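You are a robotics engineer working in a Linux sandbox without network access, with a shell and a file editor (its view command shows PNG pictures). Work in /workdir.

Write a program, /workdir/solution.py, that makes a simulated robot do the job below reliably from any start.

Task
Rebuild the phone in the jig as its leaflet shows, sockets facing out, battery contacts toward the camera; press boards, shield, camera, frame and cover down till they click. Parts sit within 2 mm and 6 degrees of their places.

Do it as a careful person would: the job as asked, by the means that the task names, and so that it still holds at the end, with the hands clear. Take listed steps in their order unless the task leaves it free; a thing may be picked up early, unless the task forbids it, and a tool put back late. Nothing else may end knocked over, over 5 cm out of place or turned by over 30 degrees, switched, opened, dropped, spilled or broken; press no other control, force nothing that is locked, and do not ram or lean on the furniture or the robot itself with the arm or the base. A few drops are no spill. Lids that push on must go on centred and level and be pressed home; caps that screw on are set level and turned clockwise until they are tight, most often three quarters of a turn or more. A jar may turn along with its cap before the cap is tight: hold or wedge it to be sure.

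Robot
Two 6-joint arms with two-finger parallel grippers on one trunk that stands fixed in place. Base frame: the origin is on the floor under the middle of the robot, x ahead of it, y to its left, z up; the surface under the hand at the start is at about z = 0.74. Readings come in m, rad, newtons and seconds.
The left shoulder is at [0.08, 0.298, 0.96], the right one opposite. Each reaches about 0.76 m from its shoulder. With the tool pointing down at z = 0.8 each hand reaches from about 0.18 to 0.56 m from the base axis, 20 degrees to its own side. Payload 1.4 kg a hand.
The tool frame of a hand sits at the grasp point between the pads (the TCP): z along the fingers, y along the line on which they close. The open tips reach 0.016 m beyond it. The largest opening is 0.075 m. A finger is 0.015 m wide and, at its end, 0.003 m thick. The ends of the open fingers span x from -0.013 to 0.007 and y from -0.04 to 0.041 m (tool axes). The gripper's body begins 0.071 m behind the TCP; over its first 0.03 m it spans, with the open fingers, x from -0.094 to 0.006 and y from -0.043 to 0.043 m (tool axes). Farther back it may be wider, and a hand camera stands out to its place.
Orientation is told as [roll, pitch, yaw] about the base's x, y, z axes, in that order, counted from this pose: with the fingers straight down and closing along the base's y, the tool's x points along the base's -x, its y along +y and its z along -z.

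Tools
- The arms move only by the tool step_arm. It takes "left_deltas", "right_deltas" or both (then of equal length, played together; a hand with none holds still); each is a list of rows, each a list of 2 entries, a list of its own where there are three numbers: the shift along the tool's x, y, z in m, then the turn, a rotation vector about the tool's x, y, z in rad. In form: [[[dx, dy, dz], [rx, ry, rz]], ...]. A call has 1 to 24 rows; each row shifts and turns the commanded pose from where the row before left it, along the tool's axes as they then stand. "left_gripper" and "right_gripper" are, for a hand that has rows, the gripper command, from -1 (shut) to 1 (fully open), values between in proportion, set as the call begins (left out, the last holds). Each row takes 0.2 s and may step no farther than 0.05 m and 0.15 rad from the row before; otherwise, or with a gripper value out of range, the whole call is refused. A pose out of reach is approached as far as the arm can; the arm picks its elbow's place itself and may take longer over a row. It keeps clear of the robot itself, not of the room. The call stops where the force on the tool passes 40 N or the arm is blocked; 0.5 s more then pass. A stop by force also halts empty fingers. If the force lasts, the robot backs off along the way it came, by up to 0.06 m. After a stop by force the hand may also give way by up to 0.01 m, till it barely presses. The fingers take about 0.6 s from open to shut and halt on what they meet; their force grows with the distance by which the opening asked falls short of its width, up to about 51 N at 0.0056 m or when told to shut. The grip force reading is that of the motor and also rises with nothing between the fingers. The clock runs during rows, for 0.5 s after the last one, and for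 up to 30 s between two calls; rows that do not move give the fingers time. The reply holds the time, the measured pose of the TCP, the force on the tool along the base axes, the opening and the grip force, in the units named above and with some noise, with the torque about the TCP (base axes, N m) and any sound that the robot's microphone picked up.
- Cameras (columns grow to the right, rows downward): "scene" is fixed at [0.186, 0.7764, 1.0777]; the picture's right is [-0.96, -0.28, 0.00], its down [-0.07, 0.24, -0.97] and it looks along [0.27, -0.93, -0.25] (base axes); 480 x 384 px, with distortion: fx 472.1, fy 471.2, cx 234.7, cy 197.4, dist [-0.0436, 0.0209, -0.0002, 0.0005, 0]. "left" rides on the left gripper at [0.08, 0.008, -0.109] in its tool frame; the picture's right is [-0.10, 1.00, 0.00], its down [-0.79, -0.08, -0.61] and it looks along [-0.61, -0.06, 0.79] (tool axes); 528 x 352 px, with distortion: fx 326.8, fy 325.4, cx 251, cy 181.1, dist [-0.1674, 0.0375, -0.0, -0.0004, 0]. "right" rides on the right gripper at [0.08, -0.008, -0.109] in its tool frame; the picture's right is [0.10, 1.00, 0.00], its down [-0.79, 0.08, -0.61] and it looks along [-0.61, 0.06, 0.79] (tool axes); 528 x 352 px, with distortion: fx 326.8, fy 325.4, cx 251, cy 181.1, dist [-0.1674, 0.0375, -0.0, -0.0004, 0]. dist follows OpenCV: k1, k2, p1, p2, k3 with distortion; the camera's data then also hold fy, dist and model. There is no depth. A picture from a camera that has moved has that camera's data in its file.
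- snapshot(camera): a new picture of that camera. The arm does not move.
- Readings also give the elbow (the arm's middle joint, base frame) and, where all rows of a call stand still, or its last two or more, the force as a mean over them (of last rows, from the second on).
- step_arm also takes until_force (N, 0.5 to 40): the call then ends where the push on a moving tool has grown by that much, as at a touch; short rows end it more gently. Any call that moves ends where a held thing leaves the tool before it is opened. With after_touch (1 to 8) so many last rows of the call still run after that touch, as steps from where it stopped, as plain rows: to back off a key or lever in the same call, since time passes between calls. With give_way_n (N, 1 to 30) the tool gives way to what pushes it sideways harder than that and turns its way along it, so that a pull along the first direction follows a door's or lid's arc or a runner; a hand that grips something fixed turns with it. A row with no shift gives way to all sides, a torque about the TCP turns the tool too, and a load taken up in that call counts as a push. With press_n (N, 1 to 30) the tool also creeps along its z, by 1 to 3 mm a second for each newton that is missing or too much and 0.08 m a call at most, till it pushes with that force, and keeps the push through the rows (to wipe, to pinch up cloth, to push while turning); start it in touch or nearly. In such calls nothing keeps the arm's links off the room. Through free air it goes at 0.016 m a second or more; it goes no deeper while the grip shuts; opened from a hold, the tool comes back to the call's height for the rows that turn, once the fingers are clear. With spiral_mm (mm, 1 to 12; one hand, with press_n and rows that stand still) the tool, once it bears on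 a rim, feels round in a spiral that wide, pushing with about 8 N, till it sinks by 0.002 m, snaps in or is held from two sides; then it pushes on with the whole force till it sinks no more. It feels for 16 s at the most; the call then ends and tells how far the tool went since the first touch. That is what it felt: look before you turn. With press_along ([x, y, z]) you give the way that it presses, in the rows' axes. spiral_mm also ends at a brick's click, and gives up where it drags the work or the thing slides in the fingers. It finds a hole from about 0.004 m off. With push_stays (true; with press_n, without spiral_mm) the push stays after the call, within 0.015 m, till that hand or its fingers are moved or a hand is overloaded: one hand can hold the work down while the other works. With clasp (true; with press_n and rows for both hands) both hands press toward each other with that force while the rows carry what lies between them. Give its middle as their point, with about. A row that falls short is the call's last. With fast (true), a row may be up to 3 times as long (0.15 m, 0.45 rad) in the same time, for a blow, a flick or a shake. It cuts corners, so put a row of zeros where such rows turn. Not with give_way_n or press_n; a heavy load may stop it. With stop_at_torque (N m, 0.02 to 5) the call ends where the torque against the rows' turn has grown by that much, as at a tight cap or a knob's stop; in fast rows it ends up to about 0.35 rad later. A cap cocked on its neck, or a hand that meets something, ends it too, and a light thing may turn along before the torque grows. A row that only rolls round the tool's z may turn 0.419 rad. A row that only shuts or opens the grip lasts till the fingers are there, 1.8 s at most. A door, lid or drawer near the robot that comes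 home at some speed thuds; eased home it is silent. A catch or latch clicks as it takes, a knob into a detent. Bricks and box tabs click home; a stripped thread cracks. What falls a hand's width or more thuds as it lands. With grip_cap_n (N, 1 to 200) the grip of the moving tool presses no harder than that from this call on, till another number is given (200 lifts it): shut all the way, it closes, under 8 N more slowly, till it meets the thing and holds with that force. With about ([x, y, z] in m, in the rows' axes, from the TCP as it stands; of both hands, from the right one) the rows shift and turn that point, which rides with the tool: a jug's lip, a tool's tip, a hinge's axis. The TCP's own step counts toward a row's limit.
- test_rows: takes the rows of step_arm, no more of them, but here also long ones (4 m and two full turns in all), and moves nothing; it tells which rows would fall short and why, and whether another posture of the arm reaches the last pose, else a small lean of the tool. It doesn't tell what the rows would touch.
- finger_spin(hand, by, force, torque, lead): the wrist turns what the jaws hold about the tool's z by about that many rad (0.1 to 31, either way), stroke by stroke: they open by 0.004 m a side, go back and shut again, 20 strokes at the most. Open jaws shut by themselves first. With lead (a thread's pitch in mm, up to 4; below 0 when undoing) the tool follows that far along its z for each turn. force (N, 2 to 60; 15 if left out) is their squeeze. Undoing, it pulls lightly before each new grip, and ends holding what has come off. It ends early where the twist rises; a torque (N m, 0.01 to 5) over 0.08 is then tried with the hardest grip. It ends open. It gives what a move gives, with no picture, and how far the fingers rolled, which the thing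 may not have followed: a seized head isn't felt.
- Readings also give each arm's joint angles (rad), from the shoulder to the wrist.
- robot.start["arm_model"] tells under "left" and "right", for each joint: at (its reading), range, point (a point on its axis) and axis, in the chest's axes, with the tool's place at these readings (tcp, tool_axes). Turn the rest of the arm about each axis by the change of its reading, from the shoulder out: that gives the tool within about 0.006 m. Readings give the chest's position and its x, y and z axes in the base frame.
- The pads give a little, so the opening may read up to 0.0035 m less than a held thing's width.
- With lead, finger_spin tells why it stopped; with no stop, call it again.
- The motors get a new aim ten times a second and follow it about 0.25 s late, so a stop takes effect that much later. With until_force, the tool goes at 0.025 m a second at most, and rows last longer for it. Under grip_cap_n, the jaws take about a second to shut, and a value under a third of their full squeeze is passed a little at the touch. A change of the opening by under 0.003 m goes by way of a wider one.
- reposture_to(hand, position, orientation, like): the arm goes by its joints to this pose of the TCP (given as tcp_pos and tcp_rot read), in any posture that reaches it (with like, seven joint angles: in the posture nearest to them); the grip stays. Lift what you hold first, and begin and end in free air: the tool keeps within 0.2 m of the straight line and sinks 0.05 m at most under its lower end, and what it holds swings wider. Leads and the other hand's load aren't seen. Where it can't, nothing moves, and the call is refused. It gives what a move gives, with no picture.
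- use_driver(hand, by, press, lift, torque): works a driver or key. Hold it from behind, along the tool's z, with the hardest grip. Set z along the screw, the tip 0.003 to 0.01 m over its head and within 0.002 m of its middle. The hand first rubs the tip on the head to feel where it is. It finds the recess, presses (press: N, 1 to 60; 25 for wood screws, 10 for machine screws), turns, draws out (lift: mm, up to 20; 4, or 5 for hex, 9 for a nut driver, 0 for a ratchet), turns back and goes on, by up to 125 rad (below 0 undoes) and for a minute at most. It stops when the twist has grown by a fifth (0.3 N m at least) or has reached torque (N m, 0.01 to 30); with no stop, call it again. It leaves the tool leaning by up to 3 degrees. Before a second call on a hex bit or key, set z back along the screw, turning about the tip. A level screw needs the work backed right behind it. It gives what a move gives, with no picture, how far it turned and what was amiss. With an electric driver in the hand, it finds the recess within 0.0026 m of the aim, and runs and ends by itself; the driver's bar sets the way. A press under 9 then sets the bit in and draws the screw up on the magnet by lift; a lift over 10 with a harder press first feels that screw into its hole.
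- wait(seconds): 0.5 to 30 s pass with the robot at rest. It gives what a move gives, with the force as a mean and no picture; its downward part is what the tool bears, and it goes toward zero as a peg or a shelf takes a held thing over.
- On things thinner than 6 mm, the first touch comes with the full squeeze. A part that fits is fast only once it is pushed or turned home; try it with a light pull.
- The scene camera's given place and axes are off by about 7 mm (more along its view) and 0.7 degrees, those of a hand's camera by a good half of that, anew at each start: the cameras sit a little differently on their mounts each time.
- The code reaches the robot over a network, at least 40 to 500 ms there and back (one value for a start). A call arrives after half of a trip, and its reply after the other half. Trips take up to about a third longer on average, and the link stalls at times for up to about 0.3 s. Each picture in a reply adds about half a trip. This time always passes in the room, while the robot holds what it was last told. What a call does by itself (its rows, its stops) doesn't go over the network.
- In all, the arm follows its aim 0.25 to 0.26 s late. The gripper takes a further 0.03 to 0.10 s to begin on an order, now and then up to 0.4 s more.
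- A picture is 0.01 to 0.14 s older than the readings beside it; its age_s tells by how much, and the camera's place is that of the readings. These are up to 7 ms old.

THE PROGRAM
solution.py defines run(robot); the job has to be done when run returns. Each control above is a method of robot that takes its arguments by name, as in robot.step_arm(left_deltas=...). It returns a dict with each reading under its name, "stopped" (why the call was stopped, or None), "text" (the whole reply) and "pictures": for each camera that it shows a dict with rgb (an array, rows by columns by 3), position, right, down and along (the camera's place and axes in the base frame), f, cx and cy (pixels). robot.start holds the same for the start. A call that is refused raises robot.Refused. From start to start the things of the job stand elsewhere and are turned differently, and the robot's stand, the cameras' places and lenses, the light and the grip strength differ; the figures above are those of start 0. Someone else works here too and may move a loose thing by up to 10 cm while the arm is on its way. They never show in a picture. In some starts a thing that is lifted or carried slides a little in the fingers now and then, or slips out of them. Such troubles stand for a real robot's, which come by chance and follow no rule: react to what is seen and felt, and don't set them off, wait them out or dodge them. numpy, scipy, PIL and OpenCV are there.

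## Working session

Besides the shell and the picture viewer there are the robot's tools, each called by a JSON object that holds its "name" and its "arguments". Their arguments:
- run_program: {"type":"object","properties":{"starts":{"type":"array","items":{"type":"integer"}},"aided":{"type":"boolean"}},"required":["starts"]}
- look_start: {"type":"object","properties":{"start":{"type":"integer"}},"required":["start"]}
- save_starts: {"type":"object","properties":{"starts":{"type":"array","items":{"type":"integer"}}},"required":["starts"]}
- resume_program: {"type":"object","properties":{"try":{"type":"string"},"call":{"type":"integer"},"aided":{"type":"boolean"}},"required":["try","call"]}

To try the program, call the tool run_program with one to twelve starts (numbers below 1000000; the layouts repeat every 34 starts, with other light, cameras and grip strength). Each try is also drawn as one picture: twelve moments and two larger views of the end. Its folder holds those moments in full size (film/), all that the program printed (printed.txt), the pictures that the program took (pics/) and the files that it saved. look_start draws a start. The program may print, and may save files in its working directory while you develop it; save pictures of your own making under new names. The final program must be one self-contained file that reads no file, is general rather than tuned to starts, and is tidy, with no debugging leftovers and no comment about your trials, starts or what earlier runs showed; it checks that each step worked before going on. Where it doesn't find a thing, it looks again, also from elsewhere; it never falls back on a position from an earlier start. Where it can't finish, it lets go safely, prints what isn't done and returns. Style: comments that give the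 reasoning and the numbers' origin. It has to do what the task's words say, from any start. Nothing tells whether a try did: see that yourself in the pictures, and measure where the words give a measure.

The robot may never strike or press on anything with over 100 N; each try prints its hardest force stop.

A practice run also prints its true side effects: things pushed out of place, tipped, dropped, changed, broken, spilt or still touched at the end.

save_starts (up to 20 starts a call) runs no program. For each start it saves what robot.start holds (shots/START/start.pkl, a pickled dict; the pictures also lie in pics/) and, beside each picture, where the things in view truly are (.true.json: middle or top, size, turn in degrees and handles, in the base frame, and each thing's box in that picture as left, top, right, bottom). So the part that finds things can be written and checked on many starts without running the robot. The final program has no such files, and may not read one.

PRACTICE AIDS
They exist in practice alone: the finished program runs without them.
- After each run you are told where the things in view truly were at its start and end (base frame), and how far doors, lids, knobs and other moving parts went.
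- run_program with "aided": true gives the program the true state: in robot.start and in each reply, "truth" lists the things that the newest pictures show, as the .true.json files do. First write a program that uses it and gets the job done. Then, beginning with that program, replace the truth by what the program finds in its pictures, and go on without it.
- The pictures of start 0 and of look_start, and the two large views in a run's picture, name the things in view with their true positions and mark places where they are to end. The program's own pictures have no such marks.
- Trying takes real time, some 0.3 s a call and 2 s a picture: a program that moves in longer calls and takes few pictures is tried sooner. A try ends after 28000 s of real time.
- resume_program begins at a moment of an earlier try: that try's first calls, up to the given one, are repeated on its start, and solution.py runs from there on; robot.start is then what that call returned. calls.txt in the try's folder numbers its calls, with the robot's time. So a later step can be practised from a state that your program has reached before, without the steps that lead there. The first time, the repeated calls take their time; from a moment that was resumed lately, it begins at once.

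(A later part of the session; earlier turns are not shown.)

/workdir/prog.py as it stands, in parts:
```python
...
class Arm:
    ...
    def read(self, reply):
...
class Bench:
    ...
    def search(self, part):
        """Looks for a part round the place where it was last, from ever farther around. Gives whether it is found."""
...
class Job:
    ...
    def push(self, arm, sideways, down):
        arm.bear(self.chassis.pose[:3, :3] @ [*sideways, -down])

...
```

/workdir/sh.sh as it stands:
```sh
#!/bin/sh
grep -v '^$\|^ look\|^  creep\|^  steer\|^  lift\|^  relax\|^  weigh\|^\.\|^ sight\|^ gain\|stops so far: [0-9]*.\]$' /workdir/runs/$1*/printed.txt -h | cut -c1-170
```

```bash
cd /workdir; ./sh.sh 060_start109 | grep -v '^  File\|^    \|^Traceback\|buzzer xy' | sed -n '/===== buzzer/,$p' | cut -c1-150; ./sh.sh 060_start111 | head -40 | cut -c1-150
```

```text
===== buzzer
pick[103] buzzer right 0 35
no good hold of the buzzer
RECOVER[118] 18.700000000000003
pick[122] buzzer right 0 35
picked[140] tip [ 0.2 -1.6  0.6] rot [ 0.4 -1.  -0.7] 9.9
hover[159]  edge [ 0.1  1.   1.2 -0.1  0.5  0. ] F [3.2 2.4 0.1] tips [ 0.2 -1.4  0.5] 9.9
rubbed[164]  edge [-0.1  0.8  0.8 -0.6  0.5  0.1] F [ 1.2  0.9 -0.5] tips [ 0.1 -1.4  0.6] 9.9
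INSPECT[172] buzzer [-0.   0.1  0.1  6.9  0.2  0. ] sd [0.2 0.2 0.2 0.6 0.7 0.8] False 0
The buzzer lies 0.2 mm and 6.9 degrees off its place.
===== camera
pick[172] camera left 0 35
picked[213] tip [-0.1  0.1  2.6] rot [-1.2 -0.1  1.2] 11.0
hover[224]  edge [ 0.9 -0.1  3.5 -0.2  0.4  1.1] F [-3.7  3.3 -0.6] tips [-0.2  0.3  2.8] 11.0
   [240] t=258.8  ['heard: snap']
rubbed[240]  edge [ 0.4  0.1 -0.3  0.4  1.   0.5] F [ 1.8 -0.7  3.9] tips [-0.2  0.3  2.8] 11.0
INSPECT[251] camera [ 0.1  0.4  0.   1.8 -1.4  1.9] sd [0.4 0.6 0.5 1.3 1.3 1.7] True 0
   TRUTH[251] camera xy [-0.  -0.1] yaw 0.0 tilt 0 [0.769, 0.777] chassis [0.529, -0.006, 0.769] -90.0
The camera has clicked in 0.4 mm and 2.9 degrees off its place.
===== earphone socket
pick[251] earphone socket left 0 40
picked[268] tip [-0.  -0.8  2.3] rot [-0.5 -0.5  0.1] 7.8
TAMP[268]
hover[286]  edge [-0.4  0.5  2.6  0.6 -0.1 -0.1] F [-1.3 -0.2  0.4] tips [-0.1 -0.9  2.3] 7.8
TAMPED[296]
INSPECT[300] buzzer [-0.2 -0.6 -0.1  0.4 -0.  -0. ] sd [0.2 0.2 0.1 0.8 0.9 2. ] False 0
The buzzer lies 0.6 mm and 0.4 degrees off its place.
hover[314]  edge [ 1.   0.4  3.9 -0.  -0.   0.1] F [ 3.6 -3.1  0.4] tips [-0.1 -0.9  2.2] 7.8
rubbed[330]  edge [ 0.4  0.5  0.7  4.3 -1.   0.1] F [-3.9  1.5  3.5] tips [-0.2 -0.9  1.8] 7.8
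INSPECT[341] earphone socket [ 2.2  4.   1.4  6.4 -4.3  3.5] sd [0.2 0.3 0.2 0.8 0.9 0.8] False 0
   TRUTH[341] earphone socket xy [2.6 3.5] yaw 0.0 tilt 13 [0.77, 0.778] chassis [0.53, -0.006, 0.769] -91.0
pick[341] earphone socket right 0 35
picked[357] tip [-0.2 -0.7  1.9] rot [-9.7  9.2 -2.2] 8.0
hover[374]  edge [-0.5  0.4  4.  -1.6 -1.2  0.2] F [1.  0.7 2.3] tips [-0.1 -0.3  3.3] 8.0
UNWIND[385] [9.5 4.5 2. ] tau [-0.74 -2.7  -3.23 -2.44  0.17  0.2 ] -> [1.6 0.6 2.1] moved [14.8  8.5  0.7]
the earphone socket does not go in
RECOVER[387] 8.0
   TRUTH[387] earphone socket xy [-13.4   7.5] yaw -10.0 tilt 3 [0.771, 0.777] chassis [0.536, -0.01, 0.769] -82.0
hover[413]  edge [-0.4 -1.2  1.9 -1.3 -0.8 -1.1] F [ 4.4  2.9 -0.6] tips [-0.2  0.7  2.6] 8.0
rubbed[443]  edge [-0.  -0.1  0.4  0.2 -0.7  0.2] F [-1.3  0.5  2. ] tips [-0.3  0.6  2.6] 8.0
INSPECT[456] earphone socket [-0.1  0.4  0.1 -0.1 -0.   0.2] sd [0.2 0.3 0.1 0.8 0.9 1.6] False 0
   TRUTH[456] earphone socket xy [-6.4 -2.5] yaw 0.0 tilt 1 [0.769, 0.774] chassis [0.538, -0.008, 0.768] -82.0
The earphone socket lies 0.4 mm and 0.2 degrees off its place.
===== port board
pick[456] port board left 0 20
picked[495] tip [-0.1 -0.6  1.2] rot [-0.8 -0.1  0.3] 8.0
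hover[501]  edge [ 0.9  0.2 10.8 13.5  0.2  0. ] F [-0.4  1.9  0.8] tips [ 0.3 -0.7  0.5] 8.0
SETDOWN[501]
pick[519] port board left 0 20
picked[538] tip [-0.2 -0.3  1.4] rot [-1.4  0.4 -0.9] 8.3
hover[566]  edge [-0.1  0.4  5.5 -0.9  0.8  0.1] F [ 5.  -4.3 -1. ] tips [ 0.2 -0.3  1.1] 8.3
rubbed[587]  edge [ 0.9 -1.   0.  -0.5  1.9  0.8] F [ 1.1 -1.8  1.7] tips [ 0.2 -0.2  1.1] 8.3
INSPECT[603] port board [-0.  0.  0. -0.  0. -0.] sd [1.  1.  0.7 4.  4.  3. ] False 0
   TRUTH[603] port board xy [ -4.6 -22.1] yaw -3.0 tilt 0 [0.764, 0.769] chassis [0.544, -0.01, 0.768] -83.0
the port board is not in its place
RECOVER[603] 75.0
   TRUTH[603] port board xy [ -4.6 -22.1] yaw -3.0 tilt 0 [0.764, 0.769] chassis [0.544, -0.01, 0.768] -83.0
SEARCH[603]
FOUND[606] [473.1  -3.3 768.3  -1.2  -0.4 -85. ]
   TRUTH[606] port board xy [ -4.6 -22.1] yaw -3.0 tilt 0 [0.764, 0.769] chassis [0.544, -0.01, 0.768] -83.0
pick[606] port board left 0 20
the jig has been moved
RECOVER[612] 75.0
   TRUTH[612] port board xy [ -4.6 -22.1] yaw -3.0 tilt 0 [0.764, 0.769] chassis [0.544, -0.01, 0.768] -83.0
pick[612] port board left 0 20
the port board is not where it was
RECOVER[615] 12.5
   TRUTH[615] port board xy [ -4.6 -22.1] yaw -3.0 tilt 0 [0.764, 0.769] chassis [0.544, -0.01, 0.768] -83.0
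SEARCH[615]
FOUND[620] [472.    1.5 761.8   2.4   1.1 -86. ]
   TRUTH[620] port board xy [ -4.6 -22.1] yaw -3.0 tilt 0 [0.764, 0.769] chassis [0.544, -0.01, 0.768] -83.0
pick[620] port board right 0 20
picked[634] tip [ 0.  -0.4  2.1] rot [-1.2 -0.6 -0.7] 8.3
hover[642]  edge [ 0.7  0.3  5.5 -0.5  0.1  0.3] F [-1.2 -0.6  1.1] tips [ 0.5 -0.   1.7] 8.3
   [645] t=702.4  ['heard: snap']
rubbed[645]  edge [ 1.4 -1.6  0.1 -1.1 -0.1 -0.1] F [-3.2 -1.8 -0.2] tips [ 0.5 -0.   1.7] 8.3
INSPECT[654] port board [-0.1  0.4  0.   1.9 -0.3 -1.6] sd [0.2 0.3 0.4 0.9 0.9 0.7] True 0
   TRUTH[654] port board xy [ 6.4 -1.1] yaw -1.0 tilt 1 [0.768, 0.773] chassis [0.542, -0.01, 0.768] -83.0
The port board has clicked in 0.4 mm and 2.5 degrees off its place.
===== speaker
pick[654] speaker left 0 25
picked[686] tip [-0.1  0.2  2.6] rot [ 0.2 -0.  -0.6] 16.2
hover[705]  edge [ 1.   0.7  4.7 -0.4  0.7  0.6] F [-1.9  1.8 -0.8] tips [-0.1  0.2  2.6] 16.2
rubbed[725]  edge [ 0.3  0.1 -0.2 -0.2  0.7 -0.2] F [ 1.6 -1.6  3.1] tips [-0.1  0.2  2.5] 16.2
INSPECT[734] speaker [ 2.9  3.1  1.2  0.   0.  -1.3] sd [0.2 0.2 0.2 0.7 0.7 0.8] False 0
   TRUTH[734] speaker xy [8. 5.] yaw -1.0 tilt 1 [0.769, 0.775] chassis [0.544, -0.01, 0.768] -83.0
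pick[734] speaker right 0 20
picked[755] tip [-0.  -0.4  1.7] rot [-1.  -0.1  0.2] 16.2
hover[766]  edge [-0.5  0.4  3.6 -0.2 -0.4  0.2] F [1.9 1.1 0.2] tips [ 0.  -0.4  1.7] 16.2
rubbed[778]  edge [-0.4  0.8  0.7  0.  -0.4  0.2] F [ 0.9 -0.8  2.4] tips [-0.  -0.5  1.7] 16.2
INSPECT[787] speaker [-0.1  0.1  0.   0.  -0.1  0.1] sd [0.2 0.2 0.1 0.8 0.9 1.2] False 0
   TRUTH[787] speaker xy [5. 2.] yaw 1.0 tilt 1 [0.768, 0.773] chassis [0.544, -0.01, 0.768] -83.0
The speaker lies 0.1 mm and 0.2 degrees off its place.
===== frame
pick[787] frame right 0 25
picked[803] tip [-0.1  0.6  0.3] rot [ 0.2  0.9 -0.4] 58.2
hover[817]  edge [-1.   3.8  7.6 -6.3 -0.1  0.1] F [-2.9 -2.5  0.1] tips [ -0.1 -27.2   0.2] 58.2
hooked[864]  edge [-0.4 -0.   0.  -2.   0.2  0. ] F [ 1.6 -0.4  3.7] tips [ -0.2 -27.3   0.1] 58.2
INSPECT[880] frame [ 0.  0.  0. -0.  0. -0.] sd [1.  1.  0.7 4.  4.  3. ] False 0
   TRUTH[880] frame xy [-3.1  8.1] yaw -1.0 tilt 1 [0.77, 0.78] chassis [0.537, -0.012, 0.768] -83.0
the frame is not in its place
RECOVER[880] 75.0
   TRUTH[880] frame xy [-3.1  8.1] yaw -1.0 tilt 1 [0.77, 0.78] chassis [0.537, -0.012, 0.768] -83.0
SEARCH[880]
RuntimeError: too many searches
POPPED 0 missing ['frame', 'battery', 'cover']
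END calls 880 real 1284
===== logic board
pick[6] logic board left 0 50
picked[32] tip [-0.   0.1  1. ] rot [-0.4  0.1  0.1] 14.8
hover[39]  edge [-4.2 -6.5  4.9  0.3 -0.7 -0.4] F [-6.2  8.   0.6] tips [12.9 14.8  1.1] 14.8
SETDOWN[39]
pick[56] logic board left 0 35
picked[70] tip [-0.1 -1.1  1.1] rot [-1.2  0.2 -0.1] 14.8
SETDOWN[70]
pick[96] logic board left 0 35
picked[112] tip [-0.  -0.   1.3] rot [ 0.  -0.5 -0.5] 14.8
SETDOWN[112]
pick[129] logic board left 0 35
picked[148] tip [-0.1  0.7  1. ] rot [-0.2 -0.  -0.7] 14.8
SETDOWN[148]
pick[169] logic board left 0 35
picked[184] tip [-0.1  0.2  1.2] rot [-0.6 -0.  -0.3] 14.8
SETDOWN[184]
pick[208] logic board left 0 35
picked[224] tip [-0.1  0.7  0.8] rot [-0.4  0.3 -0.3] 14.8
SETDOWN[224]
pick[238] logic board left 0 35
picked[254] tip [-0.1 -0.3  0.9] rot [-0.4 -0.  -0. ] 14.8
SETDOWN[254]
pick[280] logic board left 0 35
picked[298] tip [-0.1  0.7  0.9] rot [-0.2  0.1 -0.2] 14.8
SETDOWN[298]
pick[312] logic board left 0 35
picked[326] tip [-0.1 -0.9  0.9] rot [-0.8  0.1  0.1] 14.8
SETDOWN[326]
pick[342] logic board left 0 35
picked[372] tip [-0.1 -0.6  1. ] rot [-0.5 -0.1  0.1] 14.8
SETDOWN[372]
pick[387] logic board left 0 35
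picked[404] tip [-0.1  1.   0.7] rot [-0.4 -0.1 -0.4] 14.8
SETDOWN[404]
pick[432] logic board left 0 35
picked[448] tip [-0.1  0.5  0.9] rot [ 0.  -0.3 -0.4] 14.8
SETDOWN[448]
pick[464] logic board left 0 35
picked[490] tip [-0.1 -0.6  1. ] rot [-0.2  0.  -0.1] 15.1
```

```bash
cd /workdir; python3 - <<'EOF'
import glob,re,numpy as np
rows=[]
for d in sorted(glob.glob('runs/060_*')):
    L=[l for l in open(d+'/printed.txt').read().split('\n') if l]
    cur='';tilt=''
    for i,l in enumerate(L):
        m=re.match(r'pick\[\d+\] (.*) (left|right) (-?\d+) (\d+)',l)
        if m: cur=m.group(1)[:5]; tilt=m.group(2)[0]+m.group(4)
        if l.startswith(('rubbed','hooked')):
            F=re.search(r'F \[(.*?)\]',l).group(1).split(); push=[]; rel=''; pop=''; lift=''; ins=''
            for k in L[i+1:i+40]:
                if k.startswith('.push'): push.append(k.split(']')[2].split()[0])
                if k.startswith('  relax'): rel=k.split('] ')[1]
                if k.startswith('  lift') and not lift: lift=k.split('] ')[1].split(')')[0]+')'
                if 'pop' in k: pop='POP'
                if k.startswith('INSPECT'): ins=re.search(r'\[([^\]]*)\] sd',k).group(1); ins=np.array(ins.split(),float)[:3]; break
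            rows.append((cur,f"{d[-3:]} {tilt} F({' '.join(F)}) push{','.join(push)} rel {rel} lift {lift} {pop} {ins}"))
for c,r in sorted(rows): print(c,r)
EOF
```

```text
batte 104 l20 F(-0.5 0.7 0.5) push rel  lift F0.8 (1.8 -0.0 0.3|-0.6)  [-0.2 -0.3 -0. ]
batte 105 r30 F(-4.7 -3.7 0.8) push rel  lift F0.8 (1.9 1.3 -0.1|-1.6)  [0.2 0.3 0.1]
buzze 100 l40 F(-4.3 2.8 6.3) push rel F6.3 (13.6 -6.2 10.4|0.4) lift F-0.6 (3.7 -0.8 11.2|-1.7)  [-0.2 -0.2 -0.2]
buzze 102 l30 F(-1.7 0.9 2.5) push rel F2.5 (5.7 -3.1 4.1|-0.1) lift F0.0 (1.6 -0.4 4.7|-1.4)  [-0.  -0.3 -0.1]
buzze 102 l30 F(-5.7 4.4 0.) push rel  lift F-1.3 (-0.6 0.3 5.4|-1.8)  [ 0.1 -0.1  0.2]
buzze 104 l30 F(1.3 0. 1.2) push rel F1.2 (0.5 -0.2 0.8|0.1) lift F2.0 (0.7 -0.1 1.0|-0.7)  [-0.1  0.3  0.1]
buzze 105 r40 F(-3.5 -0.8 3.) push rel F3.0 (6.2 2.4 5.1|0.3) lift F0.5 (2.3 1.0 3.9|-1.8)  [-1.8  7.2  1.3]
buzze 105 r40 F(1.3 0.2 2.5) push rel F2.5 (4.5 0.4 2.7|-0.9) lift F0.5 (1.9 0.4 7.8|-1.5)  [-0.   3.5  1.6]
buzze 105 r40 F(1.6 -0.3 1.8) push rel F1.8 (0.8 0.6 0.3|1.1) (4.6 2.4 3.4|-1.9) lift F0.2 (1.4 0.9 5.4|-2.4)  [-2.2  4.1  1.2]
buzze 105 r40 F(1.8 1.6 1.1) push rel F1.1 (-1.0 -0.1 0.7|-1.5) lift F-0.6 (-4.3 -1.4 2.0|-2.1)  [-0.3 -0.2  0.1]
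buzze 109 r35 F(1.2 0.9 -0.5) push rel  lift F0.0 (-0.2 0.0 4.4|-1.4)  [-0.   0.1  0.1]
buzze 110 r30 F(2.3 1. 3.2) push rel F3.2 (3.2 0.6 3.0|-0.9) lift F0.3 (3.0 1.2 5.5|-2.4)  [-0.4  0.1  0.1]
camer 102 l25 F(-3.9 1.3 0.5) push rel  lift F0.8 (-0.6 -0.2 4.1|-1.0)  [0.  0.2 0.2]
camer 104 l30 F(-4.6 3.4 0.3) push rel  lift F1.1 (-0.2 -1.1 1.4|-1.7)  [0.  0.2 0.1]
camer 105 l50 F(-2.7 2.4 2.2) push rel F2.2 (0.5 -0.1 2.4|-1.0) lift F0.3 (3.5 -2.7 9.1|-3.2)  [-0.1 -0.3  0. ]
camer 109 l35 F(1.8 -0.7 3.9) push rel F3.9 (1.7 -0.5 4.3|-1.4) lift F-0.3 (1.5 -1.2 5.2|-0.9)  [0.1 0.4 0. ]
camer 110 r35 F(-6. -2.8 1.9) push1.5 rel F3.2 (1.0 0.4 2.2|-0.8) lift F0.3 (1.7 0.1 2.7|-1.4)  [0.1 0.4 0.1]
cover 104 l30 F(-2.3 3.4 1.5) push rel F1.5 (0.5 0.3 0.2|0.2) lift F0.8 (-0.9 -0.2 0.4|-0.8)  [-0.3  2.1  0.1]
cover 105 r30 F(1.8 0.2 0.6) push1.5,3,5 rel F3.9 (0.6 0.5 0.8|0.1) lift F1.0 (-3.9 -0.1 -1.0|-0.8)  [ 0.2 -0.3  0.2]
earph 102 l30 F(-1.9 1.2 1.4) push rel F1.4 (1.6 -0.3 1.3|0.2) lift F0.6 (-1.1 0.6 1.1|-1.3)  [-0.1  0.3  0. ]
earph 104 l30 F(-2.2 1.6 0.8) push rel  lift F1.5 (0.7 -0.3 2.1|-0.9)  [ 0.2 -0.1 -0. ]
earph 105 l50 F(-6. 5.1 2.) push rel F2.0 (0.6 -0.1 0.9|0.8) lift F0.5 (4.2 -2.8 8.7|-2.4)  [0.8 0.2 0.1]
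earph 109 l40 F(-3.9 1.5 3.5) push rel F3.5 (5.4 -2.0 5.3|0.0) lift F0.0 (3.2 -1.8 5.6|-1.3)  [2.2 4.  1.4]
earph 109 r35 F(-1.3 0.5 2.) push rel F2.0 (1.8 0.7 2.0|-0.2) lift F-0.3 (2.6 1.2 6.1|-0.2)  [-0.1  0.4  0.1]
earph 110 r45 F(-2. -1.4 2.4) push rel F2.4 (0.9 -0.9 1.1|0.8) lift F0.3 (1.9 0.4 2.8|-1.3)  [-0.2  0.2  0.1]
frame 102 r35 F(1.3 2. 2.8) push1.5 rel F3.8 (1.0 0.1 1.1|0.7) lift F0.6 (-1.1 0.1 1.0|-2.3)  [-0.1 -0.  -0. ]
frame 104 l20 F(6.3 -3.4 5.1) push rel F5.1 (0.6 0.1 0.3|-0.2) lift F-0.5 (3.4 -1.9 10.6|-2.6)  [ 0.   0.2 -0.2]
frame 105 r30 F(-1.8 -2.6 0.) push rel  lift F-0.7 (-1.1 -0.1 1.4|-1.8)  [ 0.1 -0.1 -0. ]
frame 109 r25 F(1.6 -0.4 3.7) push1.5,3,5 rel F9.8 (3.4 1.9 7.2|-1.2) lift F0.8 (1.9 1.1 3.9|-0.2)  [0. 0. 0.]
frame 110 r20 F(-2.7 -2.4 0.9) push rel  lift F0.9 (-1.0 -0.1 -0.3|-1.0)  [ 0.   0.  -0.1]
logic 100 l35 F(-2.6 1.3 1.2) push rel F1.2 (0.1 -0.3 0.1|0.7) lift F0.4 (0.9 -0.2 0.2|-1.6)  [-0.1  0.5 -0.2]
logic 101 l40 F(-4.7 4.1 0.9) push rel  lift F0.1 (-0.0 1.2 1.7|-1.0)  [-0.1  0.3  0. ]
logic 102 l25 F(-1.1 0.6 1.2) push rel F1.2 (0.7 0.0 0.3|0.7) lift F0.7 (-0.2 0.1 1.6|-1.0)  [ 0.2 -0.  -0.1]
logic 103 l35 F(1.7 0.4 0.5) push rel  lift F0.7 (0.4 -0.4 0.9|-1.5)  [-0.1  0.  -0.1]
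logic 104 l25 F(-6. 3.9 1.9) push rel F1.9 (1.2 -0.3 1.3|1.8) (1.0 -0.3 0.8|0.8) lift F-0.4 (4.8 -2.5 8.7|-0.8)  [ 0.   0.  -0.1]
logic 105 l50 F(0.4 0.4 1.4) push1.5 rel F4.0 (0.8 0.1 1.6|1.8) (1.3 0.0 2.1|-1.1) lift F-0.5 (7.3 -5.2 19.4|-1.2)  [ 0.2  0.3 -0.3]
logic 106 l50 F(1. -0.2 0.1) push rel  lift F-0.2 (0.2 0.6 1.2|-0.9)  [-0.  -0.3  0.2]
logic 108 l25 F(-4.9 3.9 1.1) push rel F1.1 (0.9 -0.5 0.4|0.7) lift F0.1 (0.6 -0.6 1.0|-0.8)  [-0.  -0.1 -0.1]
logic 109 l35 F(-4.1 2.9 0.3) push rel  lift F0.0 (1.2 -0.9 2.4|-0.7)  [ 0.1  0.1 -0.1]
logic 110 l40 F(-4.2 3.6 1.7) push rel F1.7 (0.3 -0.0 1.0|0.5) lift F-0.6 (-0.2 -0.6 1.9|-1.2)  [-0.1  0.5 -0.4]
logic 123 l45 F(-2.9 0.8 2.) push rel F2.0 (0.0 -0.2 1.0|0.6) lift F-0.1 (0.5 -0.0 2.1|-1.0)  [ 0.2  0.2 -0.2]
port  102 l20 F(-0.9 0.8 2.) push rel F2.0 (0.1 0.2 0.2|0.3) lift F1.0 (0.7 -0.0 1.7|-1.4)  [ 0.  -0.1  0.2]
port  104 l20 F(-4.3 2.1 0.9) push rel  lift F1.3 (0.8 -0.3 0.9|-1.9)  [-0.   0.3  0.3]
port  105 l35 F(2.2 -3. 0.5) push rel  lift F-0.9 (-0.7 0.6 4.8|-1.6)  [0.2 0.5 0. ]
port  109 l20 F(1.1 -1.8 1.7) push1.5,3,5 rel F5.1 (0.7 0.1 1.3|2.3) (0.8 -0.0 2.3|0.1) lift F-0.7 (2.9 -2.3 7.9|-0.5)  [-0.  0.  0.]
port  109 r20 F(-3.2 -1.8 -0.2) push rel  lift F0.8 (1.3 0.8 2.0|-0.5)  [-0.1  0.4  0. ]
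port  110 l25 F(-5.5 5.2 1.5) push rel F1.5 (0.4 0.0 0.5|0.0) lift F0.6 (0.5 0.1 1.2|-3.1)  [0.1 0.6 0. ]
shiel 100 l30 F(-3.8 1.1 0.8) push1.5,3 rel F3.6 (1.0 -0.0 0.7|1.3) (1.5 -0.4 1.7|-0.4) lift F-0.5 (2.3 -0.1 7.1|-1.7) POP [ 0.  -0.1  0.1]
shiel 101 l35 F(-3.5 1.5 2.4) push1.5 rel F3.5 (2.0 -1.2 2.9|1.3) (1.9 -1.3 3.1|-0.1) lift F-1.2 (4.3 -3.0 10.8|-0.8) POP [-0.1  0.2  1.1]
shiel 102 l20 F(0.8 -0.9 1.) push rel F1.0 (0.1 0.1 0.1|0.4) lift F1.5 (1.3 -0.4 2.1|-0.9)  [-0.  -0.2  0.1]
shiel 103 l30 F(-1.3 0. 0.2) push1.5,3,5 rel F6.1 (1.1 -0.2 1.8|-0.6) lift F1.1 (-0.1 -0.7 1.6|-1.8)  [-0.5 -1.6  0. ]
shiel 104 l25 F(1.1 -0.1 0.3) push1.5 rel  lift F1.6 (0.1 -0.4 0.6|1.0)  [-0.  -0.1  0.2]
shiel 105 l50 F(1.5 -1.9 1.4) push rel F1.4 (0.3 0.2 1.0|-0.8) lift F0.3 (1.7 -0.9 3.8|-1.8)  [ 0.1  0.  -0.1]
shiel 106 l45 F(4. -4.1 0.5) push1.5,3,5 rel F5.3 (0.9 0.6 2.6|1.6) (1.3 0.2 4.9|-0.5) lift F0.4 (6.0 -5.6 12.7|-1.2)  [ 0. -0.  0.]
shiel 108 l20 F(5.5 -3. 1.7) push rel F1.7 (0.2 -0.5 1.5|-0.3) lift F0.2 (0.9 -1.2 2.1|-1.4) POP [-0.3  0.   1. ]
shiel 109 l30 F(-3.8 3.4 0.8) push1.5 rel F2.5 (0.9 -0.4 0.9|0.4) lift F0.0 (0.7 -0.7 1.7|-2.7)  [-0.1 -0.2  0.1]
shiel 110 l40 F(-1.6 0.7 2.1) push1.5 rel F2.9 (0.9 -0.3 1.3|-1.3) lift F0.8 (3.0 -2.5 3.3|-2.5)  [0.1 0.1 0. ]
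shiel 123 l45 F(-0.9 0.5 1.) push1.5 rel  lift F1.9 (-0.0 -0.1 1.9|-0.4) POP [-0.5  0.4  0.9]
speak 102 l20 F(0. 0.2 0.5) push rel  lift F1.6 (0.3 -0.1 1.1|0.3)  [ 0.4  0.1 -0. ]
speak 104 l20 F(-4.1 4.1 1.) push rel F1.0 (0.7 -0.4 0.3|1.2) (0.7 -0.6 0.6|0.2) lift F0.8 (0.7 -0.4 1.8|-0.8)  [0.3 0.2 0. ]
speak 105 l40 F(-6.4 6.1 2.2) push rel F2.2 (1.2 -0.2 1.1|0.1) lift F0.9 (0.5 -0.2 1.2|-3.3)  [ 0.2  0.2 -0. ]
speak 109 l25 F(1.6 -1.6 3.1) push rel F3.1 (5.4 -3.1 5.8|0.1) lift F0.0 (1.3 -0.6 5.0|-2.5)  [2.9 3.1 1.2]
speak 109 r20 F(0.9 -0.8 2.4) push rel F2.4 (1.7 0.8 1.7|-1.6) lift F0.2 (1.0 0.6 1.4|-0.4)  [-0.1  0.1  0. ]
speak 110 r20 F(-0.3 -2. 3.2) push rel F3.2 (0.2 -0.1 0.6|0.6) lift F0.2 (0.3 0.1 1.0|-2.1)  [ 0.2 -0.4 -0. ]
```

```bash
cd /workdir; ls; wc -l src/*.py; cat src/d_arm.py
```

```text
V2.pkl
__pycache__
ba.py
ba2.py
bc.py
build.sh
bz.py
dev.py
devh.py
e1.py
e60.py
ed.py
exp1.py
exp10.py
exp11.py
exp12.py
exp13.py
exp14.py
exp15.py
exp16.py
exp17.py
exp2.py
exp3.py
exp4.py
exp5.py
exp6.py
exp7.py
exp8.py
exp9.py
g1.py
g2.py
greyV2.pkl
jigV2.pkl
kin.py
layouts.pkl
m_all.py
m_finger.py
mk.sh
mk14.sh
models.py
mont.py
old
p1.py
p2.py
par.json
par2.json
par2a.json
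picmap.py
pics
pm.py
pr1.pkl
pr1.py
prog.py
rect.py
runs
sh.sh
shots
solution.py
solution_fallback.py
src
start0
t24.py
t5.py
t_seek.py
t_seek2.py
tools.py
u1.py
u10.py
u11.py
u12.py
u13.py
u14.py
u15.py
u16.py
u17.py
u18.py
u19.py
u2.py
u20.py
u21.py
u22.py
u23.py
u24.py
u25.py
u26.py
u27.py
u28.py
u29.py
u3.py
u4.py
u5.py
u6.py
u7.py
u8.py
u9.py
v
vis.py
whiteV3.pkl
zz.py
zz2.py
   96 src/a_geometry.py
  211 src/b_shapes.py
  349 src/c_vision.py
  303 src/d_arm.py
  331 src/e_bench.py
  607 src/f_job.py
 1897 total
# ---------------------------------------------------------------------------------------------
# Moving. "Tool" is the TCP as it is read, "hand" is where the fingers truly are.

TABLE = 740.0
CRUISE = 825.0          # height of the TCP between places: 45 mm under the tips is left above the finished phone
UP = np.array([0, 0, 1.0])
DOWN = np.diag([-1.0, 1.0, -1.0])
# Between the tips' corners on the camera's side, the lowest ones when tilted. They touch 1.4 mm beyond their visible end.
TIP = np.array([6.5, 0.0, 17.4])


class Trouble(Exception):
    """A step did not work; it may work from a new look."""


def tool_axes(heading, tilt):
    """Fingers that close level and lean from straight down toward that heading (degrees)."""
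    return turn([0, 0, np.radians(heading)]) @ turn([0, -np.radians(tilt), 0]) @ DOWN


def line(start, end, step=40.0):
    """Poses from start to end, within the 50 mm and 0.15 rad that a row may take."""
    twist = twist_between(start, end)
    count = int(max(1, np.ceil(np.linalg.norm(twist[:3]) / step), np.ceil(np.linalg.norm(twist[3:]) / 0.13)))
    return [moved(start, twist * (i + 1) / count) for i in range(count)]


class Linkage:
    """An arm's joints, as robot.start tells them."""

    def __init__(self, start, side):
        model = start["arm_model"][side]
        chest = pose(1000 * np.array(start["chest position"]), np.array(start["chest axes"]).T)
        self.used = [i for i, (low, high) in enumerate(model["range"]) if high > low]
        self.rest, self.range = np.array(model["at"])[self.used], np.array(model["range"])[self.used]
        self.range[2, 0] = 0.3      # the arm is straight at about 0.25 rad; below that the elbow would bend the other way
        self.points = apply(chest, 1000 * np.array(model["point"])[self.used])
        axes = np.array(model["axis"])[self.used] @ chest[:3, :3].T
        self.axes = axes / np.linalg.norm(axes, axis=1, keepdims=True)
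        self.tool = chest @ pose(1000 * np.array(model["tcp"]), Rotation.from_matrix(np.array(model["tool_axes"]).T).as_matrix())

    def forward(self, joints):
        """The tool's pose, and its twist for each joint's turn."""
        chain, points, axes = np.eye(4), [], []
        for point, axis, angle in zip(self.points, self.axes, joints - self.rest):
            points.append(apply(chain, point))
            axes.append(chain[:3, :3] @ axis)
            rotation = turn(axis * angle)
            chain = chain @ pose(point - rotation @ point, rotation)
        tool = chain @ self.tool
        return tool, np.vstack([np.cross(axes, tool[:3, 3] - np.array(points)).T, np.transpose(axes)])

    def solve(self, tool, joints=None):
        """The joints that come nearest to that pose, and by how much they miss it (mm, with 200 mm to a rad)."""
        joints, weights = self.rest if joints is None else joints, np.repeat([1, 200], 3)
        for _ in range(40):
            reached, jacobian = self.forward(joints)
            miss, jacobian = weights * twist_between(reached, tool), weights[:, None] * jacobian
            if np.linalg.norm(miss) < 0.05:
                break
            # Damped by the miss itself, so that a pose out of reach does no harm.
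            step = np.linalg.solve(jacobian.T @ jacobian + (10 + miss @ miss) * np.eye(6), jacobian.T @ miss)
            joints = np.clip(joints + step, *self.range.T)
        return joints, np.linalg.norm(miss)

    def reaches(self, tool):
        """With room for the command to lead the tool. With its elbow bent by under 0.6 rad the arm does not keep still."""
        joints, miss = self.solve(tool)
        return miss < 0.3 and joints[2] > 0.6 and (np.abs(joints[:, None] - self.range) > 0.06).all()


class ReadingError:
    """The twist about the TCP that takes the camera from where it is read to where it is.

    It is a Gaussian process over the pictures so far. Its parts: offsets of the joints (the stated
    2 to 6 degrees), the camera's mount, a sag that changes smoothly with posture, a drift from
    picture to picture, the links' bending while the hand pushes (0.4 mm a newton), and the error in
    the first fix of the site that is looked at.
    """

    JOINTS, MOUNT, SITE = 0.028, spread(4, 0.4), spread((12, 12, 0.3), (0.05, 0.05, 2))
    SAG, NEAR_SAG, DRIFT, BENDING = spread(2.5, 0.4), spread(0.5, 0.1), spread(0.4, 0.06), spread(0.8, 0.2)

    def __init__(self, linkage, mount):
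        self.linkage, self.mount = linkage, mount
        self.samples, self.errors, self.noises = [], [], []
        self.inverse_kernel, self.kernel = np.zeros((0, 0)), np.zeros((0, 0))

    def sample(self, joints, site, age, pushing):
        tool, jacobian = self.linkage.forward(joints)
        pivot = pose(-tool[:3, 3])
        return dict(joints=joints, time=len(self.samples) - 1 + age, fix=site.fix, pushing=pushing,
                    arm=np.hstack([self.JOINTS * jacobian, adjoint(pivot @ tool @ self.mount) @ np.sqrt(self.MOUNT)]),
                    site=adjoint(pivot @ site.base.pose) @ np.sqrt(self.SITE))

    def covariance(self, a, b):
        apart = np.sum((a["joints"] - b["joints"]) ** 2)
        return (a["arm"] @ b["arm"].T + (a["fix"] is b["fix"]) * a["site"] @ b["site"].T
                + self.SAG * np.exp(-apart / (2 * 0.7 ** 2)) + self.NEAR_SAG * np.exp(-apart / (2 * 0.15 ** 2))
                + self.DRIFT * 0.5 ** abs(a["time"] - b["time"])
                + self.BENDING * a["pushing"] * b["pushing"] * 0.8 ** abs(a["time"] - b["time"]))

    def with_samples(self, sample):
        return np.hstack([np.zeros((6, 0))] + [self.covariance(sample, other) for other in self.samples])

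    def learn(self, joints, site, error, noise, pushing=False):
        sample = self.sample(joints, site, 1, pushing)
        cross = self.with_samples(sample)
        self.kernel = np.block([[self.kernel, cross.T], [cross, self.covariance(sample, sample) + noise]])
        self.inverse_kernel = np.linalg.inv(self.kernel)
        self.samples.append(sample)
        self.errors.extend(error)

    def predict(self, joints, site, age=0, pushing=False):
        """The error and its spread; age counts the pictures since the last one."""
        sample = self.sample(joints, site, age, pushing)
        cross = self.with_samples(sample)
        gain = cross @ self.inverse_kernel
        return gain @ np.array(self.errors), self.covariance(sample, sample) - gain @ cross.T


class Arm:
    STIFFNESS = 1000 * np.array([80, 80, 80, 12, 10, 10])       # N mm a rad, from the force read at known leads
    FRICTION = 1000 * np.array([1, 1.2, 0.9, 0.35, 0.15, 0.1])  # N mm that the joints read in free air
    PLAY = 0.0055       # rad by which the first joint's motor turns before the arm follows; no weight takes that up

    def __init__(self, robot, side, sounds):
        self.robot, self.side, self.sounds = robot, side, sounds
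        self.linkage = Linkage(robot.start, side)
        self.slack, self.swing = 0.0, self.linkage.rest[0]
        self.read(robot.start)
        self.command, self.held, self.eased = self.tool, None, False
        self.pushing, self.load = False, np.zeros(3)        # whether the tips may be in touch, and the push asked of them
        picture = Picture(robot.start["pictures"][side])
        self.mount = inverse(self.tool) @ picture.pose
        self.error = ReadingError(self.linkage, self.mount)

        # The fingers' place before the camera is found from their own edges, as that of a carried thing.
        self.fingers = Thing("fingers", fingers_shape(self.gap))
        self.fingers.pose, self.fingers.carried = inverse(self.mount) @ pose([0, 0, -2]), True
        self.fingers.spread = spread((4, 3, 5), 0.4)
        view = best_view(picture, picture.pose, self.tool[:3, 3], spread(0, 0), [self.fingers], good=0.7)
        self.fingers.pose, self.fingers.spread = view.pose_of(self.fingers), view.spread_of(self.fingers)

    def read(self, reply):
        side = self.side
        axes = Rotation.from_euler("xyz", reply[side + "_tcp_rot"]).as_matrix() @ DOWN
        tool = pose(1000 * np.array(reply[side + "_tcp_pos"]), axes)
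        # The joints' own readings are rounded to 0.5 mm at the tips; the tool's is finer.
        self.joints = self.linkage.solve(tool, np.array(reply[side + "_joint angles"])[self.linkage.used])[0]
        self.slack = np.clip(self.slack + self.swing - self.joints[0], -self.PLAY / 2, self.PLAY / 2)
        self.swing = self.joints[0]
        self.tool = moved(tool, self.slack * self.linkage.forward(self.joints)[1][:, 0])
        self.gap, self.force = 1000 * reply[side + "_finger_gap"], np.array(reply[side + "_force"])
        self.moment = 1000 * np.array(reply[side + "_moment"])
        self.listen(reply)

    def listen(self, reply):
        for heard in re.findall("heard: (.*)", reply.get("text", "")):
            self.sounds.extend(re.findall("[a-z]+", heard))

    def picture(self):
        # Shut on nothing, the pads give way by about 1 mm each while the gap reads 0.
        self.fingers.reshape(fingers_shape(self.gap if self.gap > 0.2 else -2))
        reply = self.robot.snapshot(camera=self.side)
        self.listen(reply)
        return Picture(reply["pictures"][self.side])

    def camera(self, site, age=0):
        """Where the camera truly is, and the spread of that about the TCP."""
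        error, error_spread = self.error.predict(self.joints, site, age, self.pushing)
        return moved(self.tool, error) @ self.mount, error_spread

    def hand(self, site):
        return self.camera(site)[0] @ self.fingers.pose

    def tool_for(self, hand, site):
        """The reading at which the hand will truly have that pose."""
        true_tool = tool = hand @ inverse(self.mount @ self.fingers.pose)
        joints = None
        for _ in range(3):
            joints = self.linkage.solve(tool, joints)[0]
            tool = moved(true_tool, -self.error.predict(joints, site)[0])
        return tool

    def command_turned(self, change):
        joints = self.linkage.solve(self.command, self.joints)[0]
        return self.linkage.forward(joints + change)[0] @ inverse(self.linkage.forward(joints)[0]) @ self.command

    def move(self, poses, gap=None, **options):
        """Commands those poses in turn. After a stop the command is the reading."""
        if gap is not None:
            options[self.side + "_gripper"] = float(np.clip(gap / 37.5 - 1, -1, 1))
        if gap is not None and self.eased:
            options["grip_cap_n"], self.eased = 200, False
        for first in range(0, len(poses), 24):
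            rows, before = [], self.command
            for target in poses[first:first + 24]:
                twist, self.command = to_twist(inverse(self.command) @ target), target
                rows.append([(twist[:3] / 1000).tolist(), twist[3:].tolist()])
            try:
                reply = self.robot.step_arm(**{self.side + "_deltas": rows}, **options)
            except self.robot.Refused as refusal:
                self.command = before
                raise Trouble(refusal) from None
            self.read(reply)
            if reply["stopped"]:
                self.command, self.pushing, self.load = self.tool, False, np.zeros(3)
                raise Trouble(reply["stopped"])

    def grip(self, gap):
        self.move([self.command] * 2, gap)

    def loosen(self):
        """Opens just enough: by under 3 mm the jaws would go by way of a wider opening, for which there is no room."""
        self.grip(self.gap + (3.5 if self.gap < 30 else 7))

    def ease(self, force):
        """Squeezes with no more than that (N) till the fingers are moved."""
        self.move([self.command], grip_cap_n=force)
        self.eased = True

    def travel(self, tool, gap=None):
        """Straight up to the cruising height, then by the joints to a place at or above it."""
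        start = raised(self.command, max(0, CRUISE - self.command[2, 3]))
        tool = raised(tool, max(0, CRUISE - tool[2, 3]))
        first, last = self.linkage.solve(start, self.joints)[0], self.linkage.solve(tool)[0]
        poses = line(self.command, start, 15)
        count = int(np.ceil(np.abs(last - first).max() / 0.085))
        for share in np.linspace(0, 1, count + 1)[1:]:
            between = self.linkage.forward(first + share * (last - first))[0]
            poses += line(poses[-1], raised(between, max(0, CRUISE - between[2, 3])), 45)
        self.move(poses, gap)

    def shift(self, tool, step=8):
        """Moves the command by what the reading lacks of that pose, so that the sag stays allowed for."""
        self.move(line(self.command, moved(self.command, twist_between(self.tool, tool)), step))

    def step(self, miss, frame, window):
        """Adds most of a missing twist (mm and degrees, in that frame) to the command.

        The joints stick and then jump by 1 to 3 mm at the tips, so they are turned as little as will
        do. The window tells how much each entry of the twist matters.
        """
        slopes = adjoint(inverse(frame) @ pose(self.tool[:3, 3])) @ self.linkage.forward(self.joints)[1]
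        slopes *= (DEGREES / window)[:, None]
        change = np.linalg.solve(slopes.T @ slopes + np.diag(0.03 * (slopes ** 2).sum(0)), slopes.T @ (miss / window))
        self.move(line(self.command, self.command_turned(0.8 * change), 5))

    def creep(self, tool, frame, window):
        """Steps toward a reading till it is missed by less than the window, or till something is heard."""
        heard = len(self.sounds)
        for _ in range(10):
            miss = DEGREES * to_twist(inverse(frame) @ tool @ inverse(self.tool) @ frame)
            if (np.abs(miss) < window).all() or len(self.sounds) > heard:
                return
            self.step(miss, frame, np.array(window))

    def bear(self, force):
        """Has the fingertips push with that much more force (N) than before the first call.

        Merely lowering the command would bend the soft wrist and let the tips slide off. So each
        joint's command leads by its share of the torque, divided by its stiffness.
        """
        tool, jacobian = self.linkage.forward(self.joints)
        change, self.load, self.pushing = force - self.load, np.array(force, float), True
        torque = jacobian.T @ np.r_[change, np.cross(tool[:3, :3] @ TIP, change)]
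        target = self.command_turned(torque / self.STIFFNESS)
        self.move(line(self.command, target, 6) + [target])

    def unwind(self):
        """Takes back a sideways push, such as builds up when steering against a wall, to what the joints' friction holds.

        Along the outstretched arm that friction alone reads up to 9 N.
        """
        if np.hypot(*self.force[:2]) > 10:
            tool, jacobian = self.linkage.forward(self.joints)
            torque = jacobian.T @ np.r_[self.force, self.moment] / self.FRICTION
            upright = jacobian.T @ np.r_[UP, np.cross(tool[:3, :3] @ TIP, UP)] / self.FRICTION
            torque -= upright * (upright @ torque) / (upright @ upright)
            excess = self.FRICTION * (torque - np.clip(torque, -1, 1))
            self.move(line(self.command, self.command_turned(excess / self.STIFFNESS), 6))

    def relax(self):
        """Takes back the push that is read. The joints' friction, 1 N or more, keeps the hand from rising by that."""
        self.unwind()
        for _ in range(3):
            if self.pushing and self.force[2] > 0.9:
                self.bear(np.array([0, 0, self.load[2] + self.force[2]]))
        self.pushing, self.load = False, np.zeros(3)

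    def lift(self):
        """Rises from among the parts.

        The shoulder sticks for some 0.03 rad, in which the other joints would swing the tips by 15 mm.
        So it alone turns, till the tips are above the parts.
        """
        self.relax()
        clear = self.tool[2, 3] + 7
        for change in (0.03, 0.015, 0.015, 0.015):
            if self.tool[2, 3] < clear:
                self.move([self.command_turned([0, -change, 0, 0, 0, 0])])
        self.move(line(self.command, raised(self.command, 20), 10))
```

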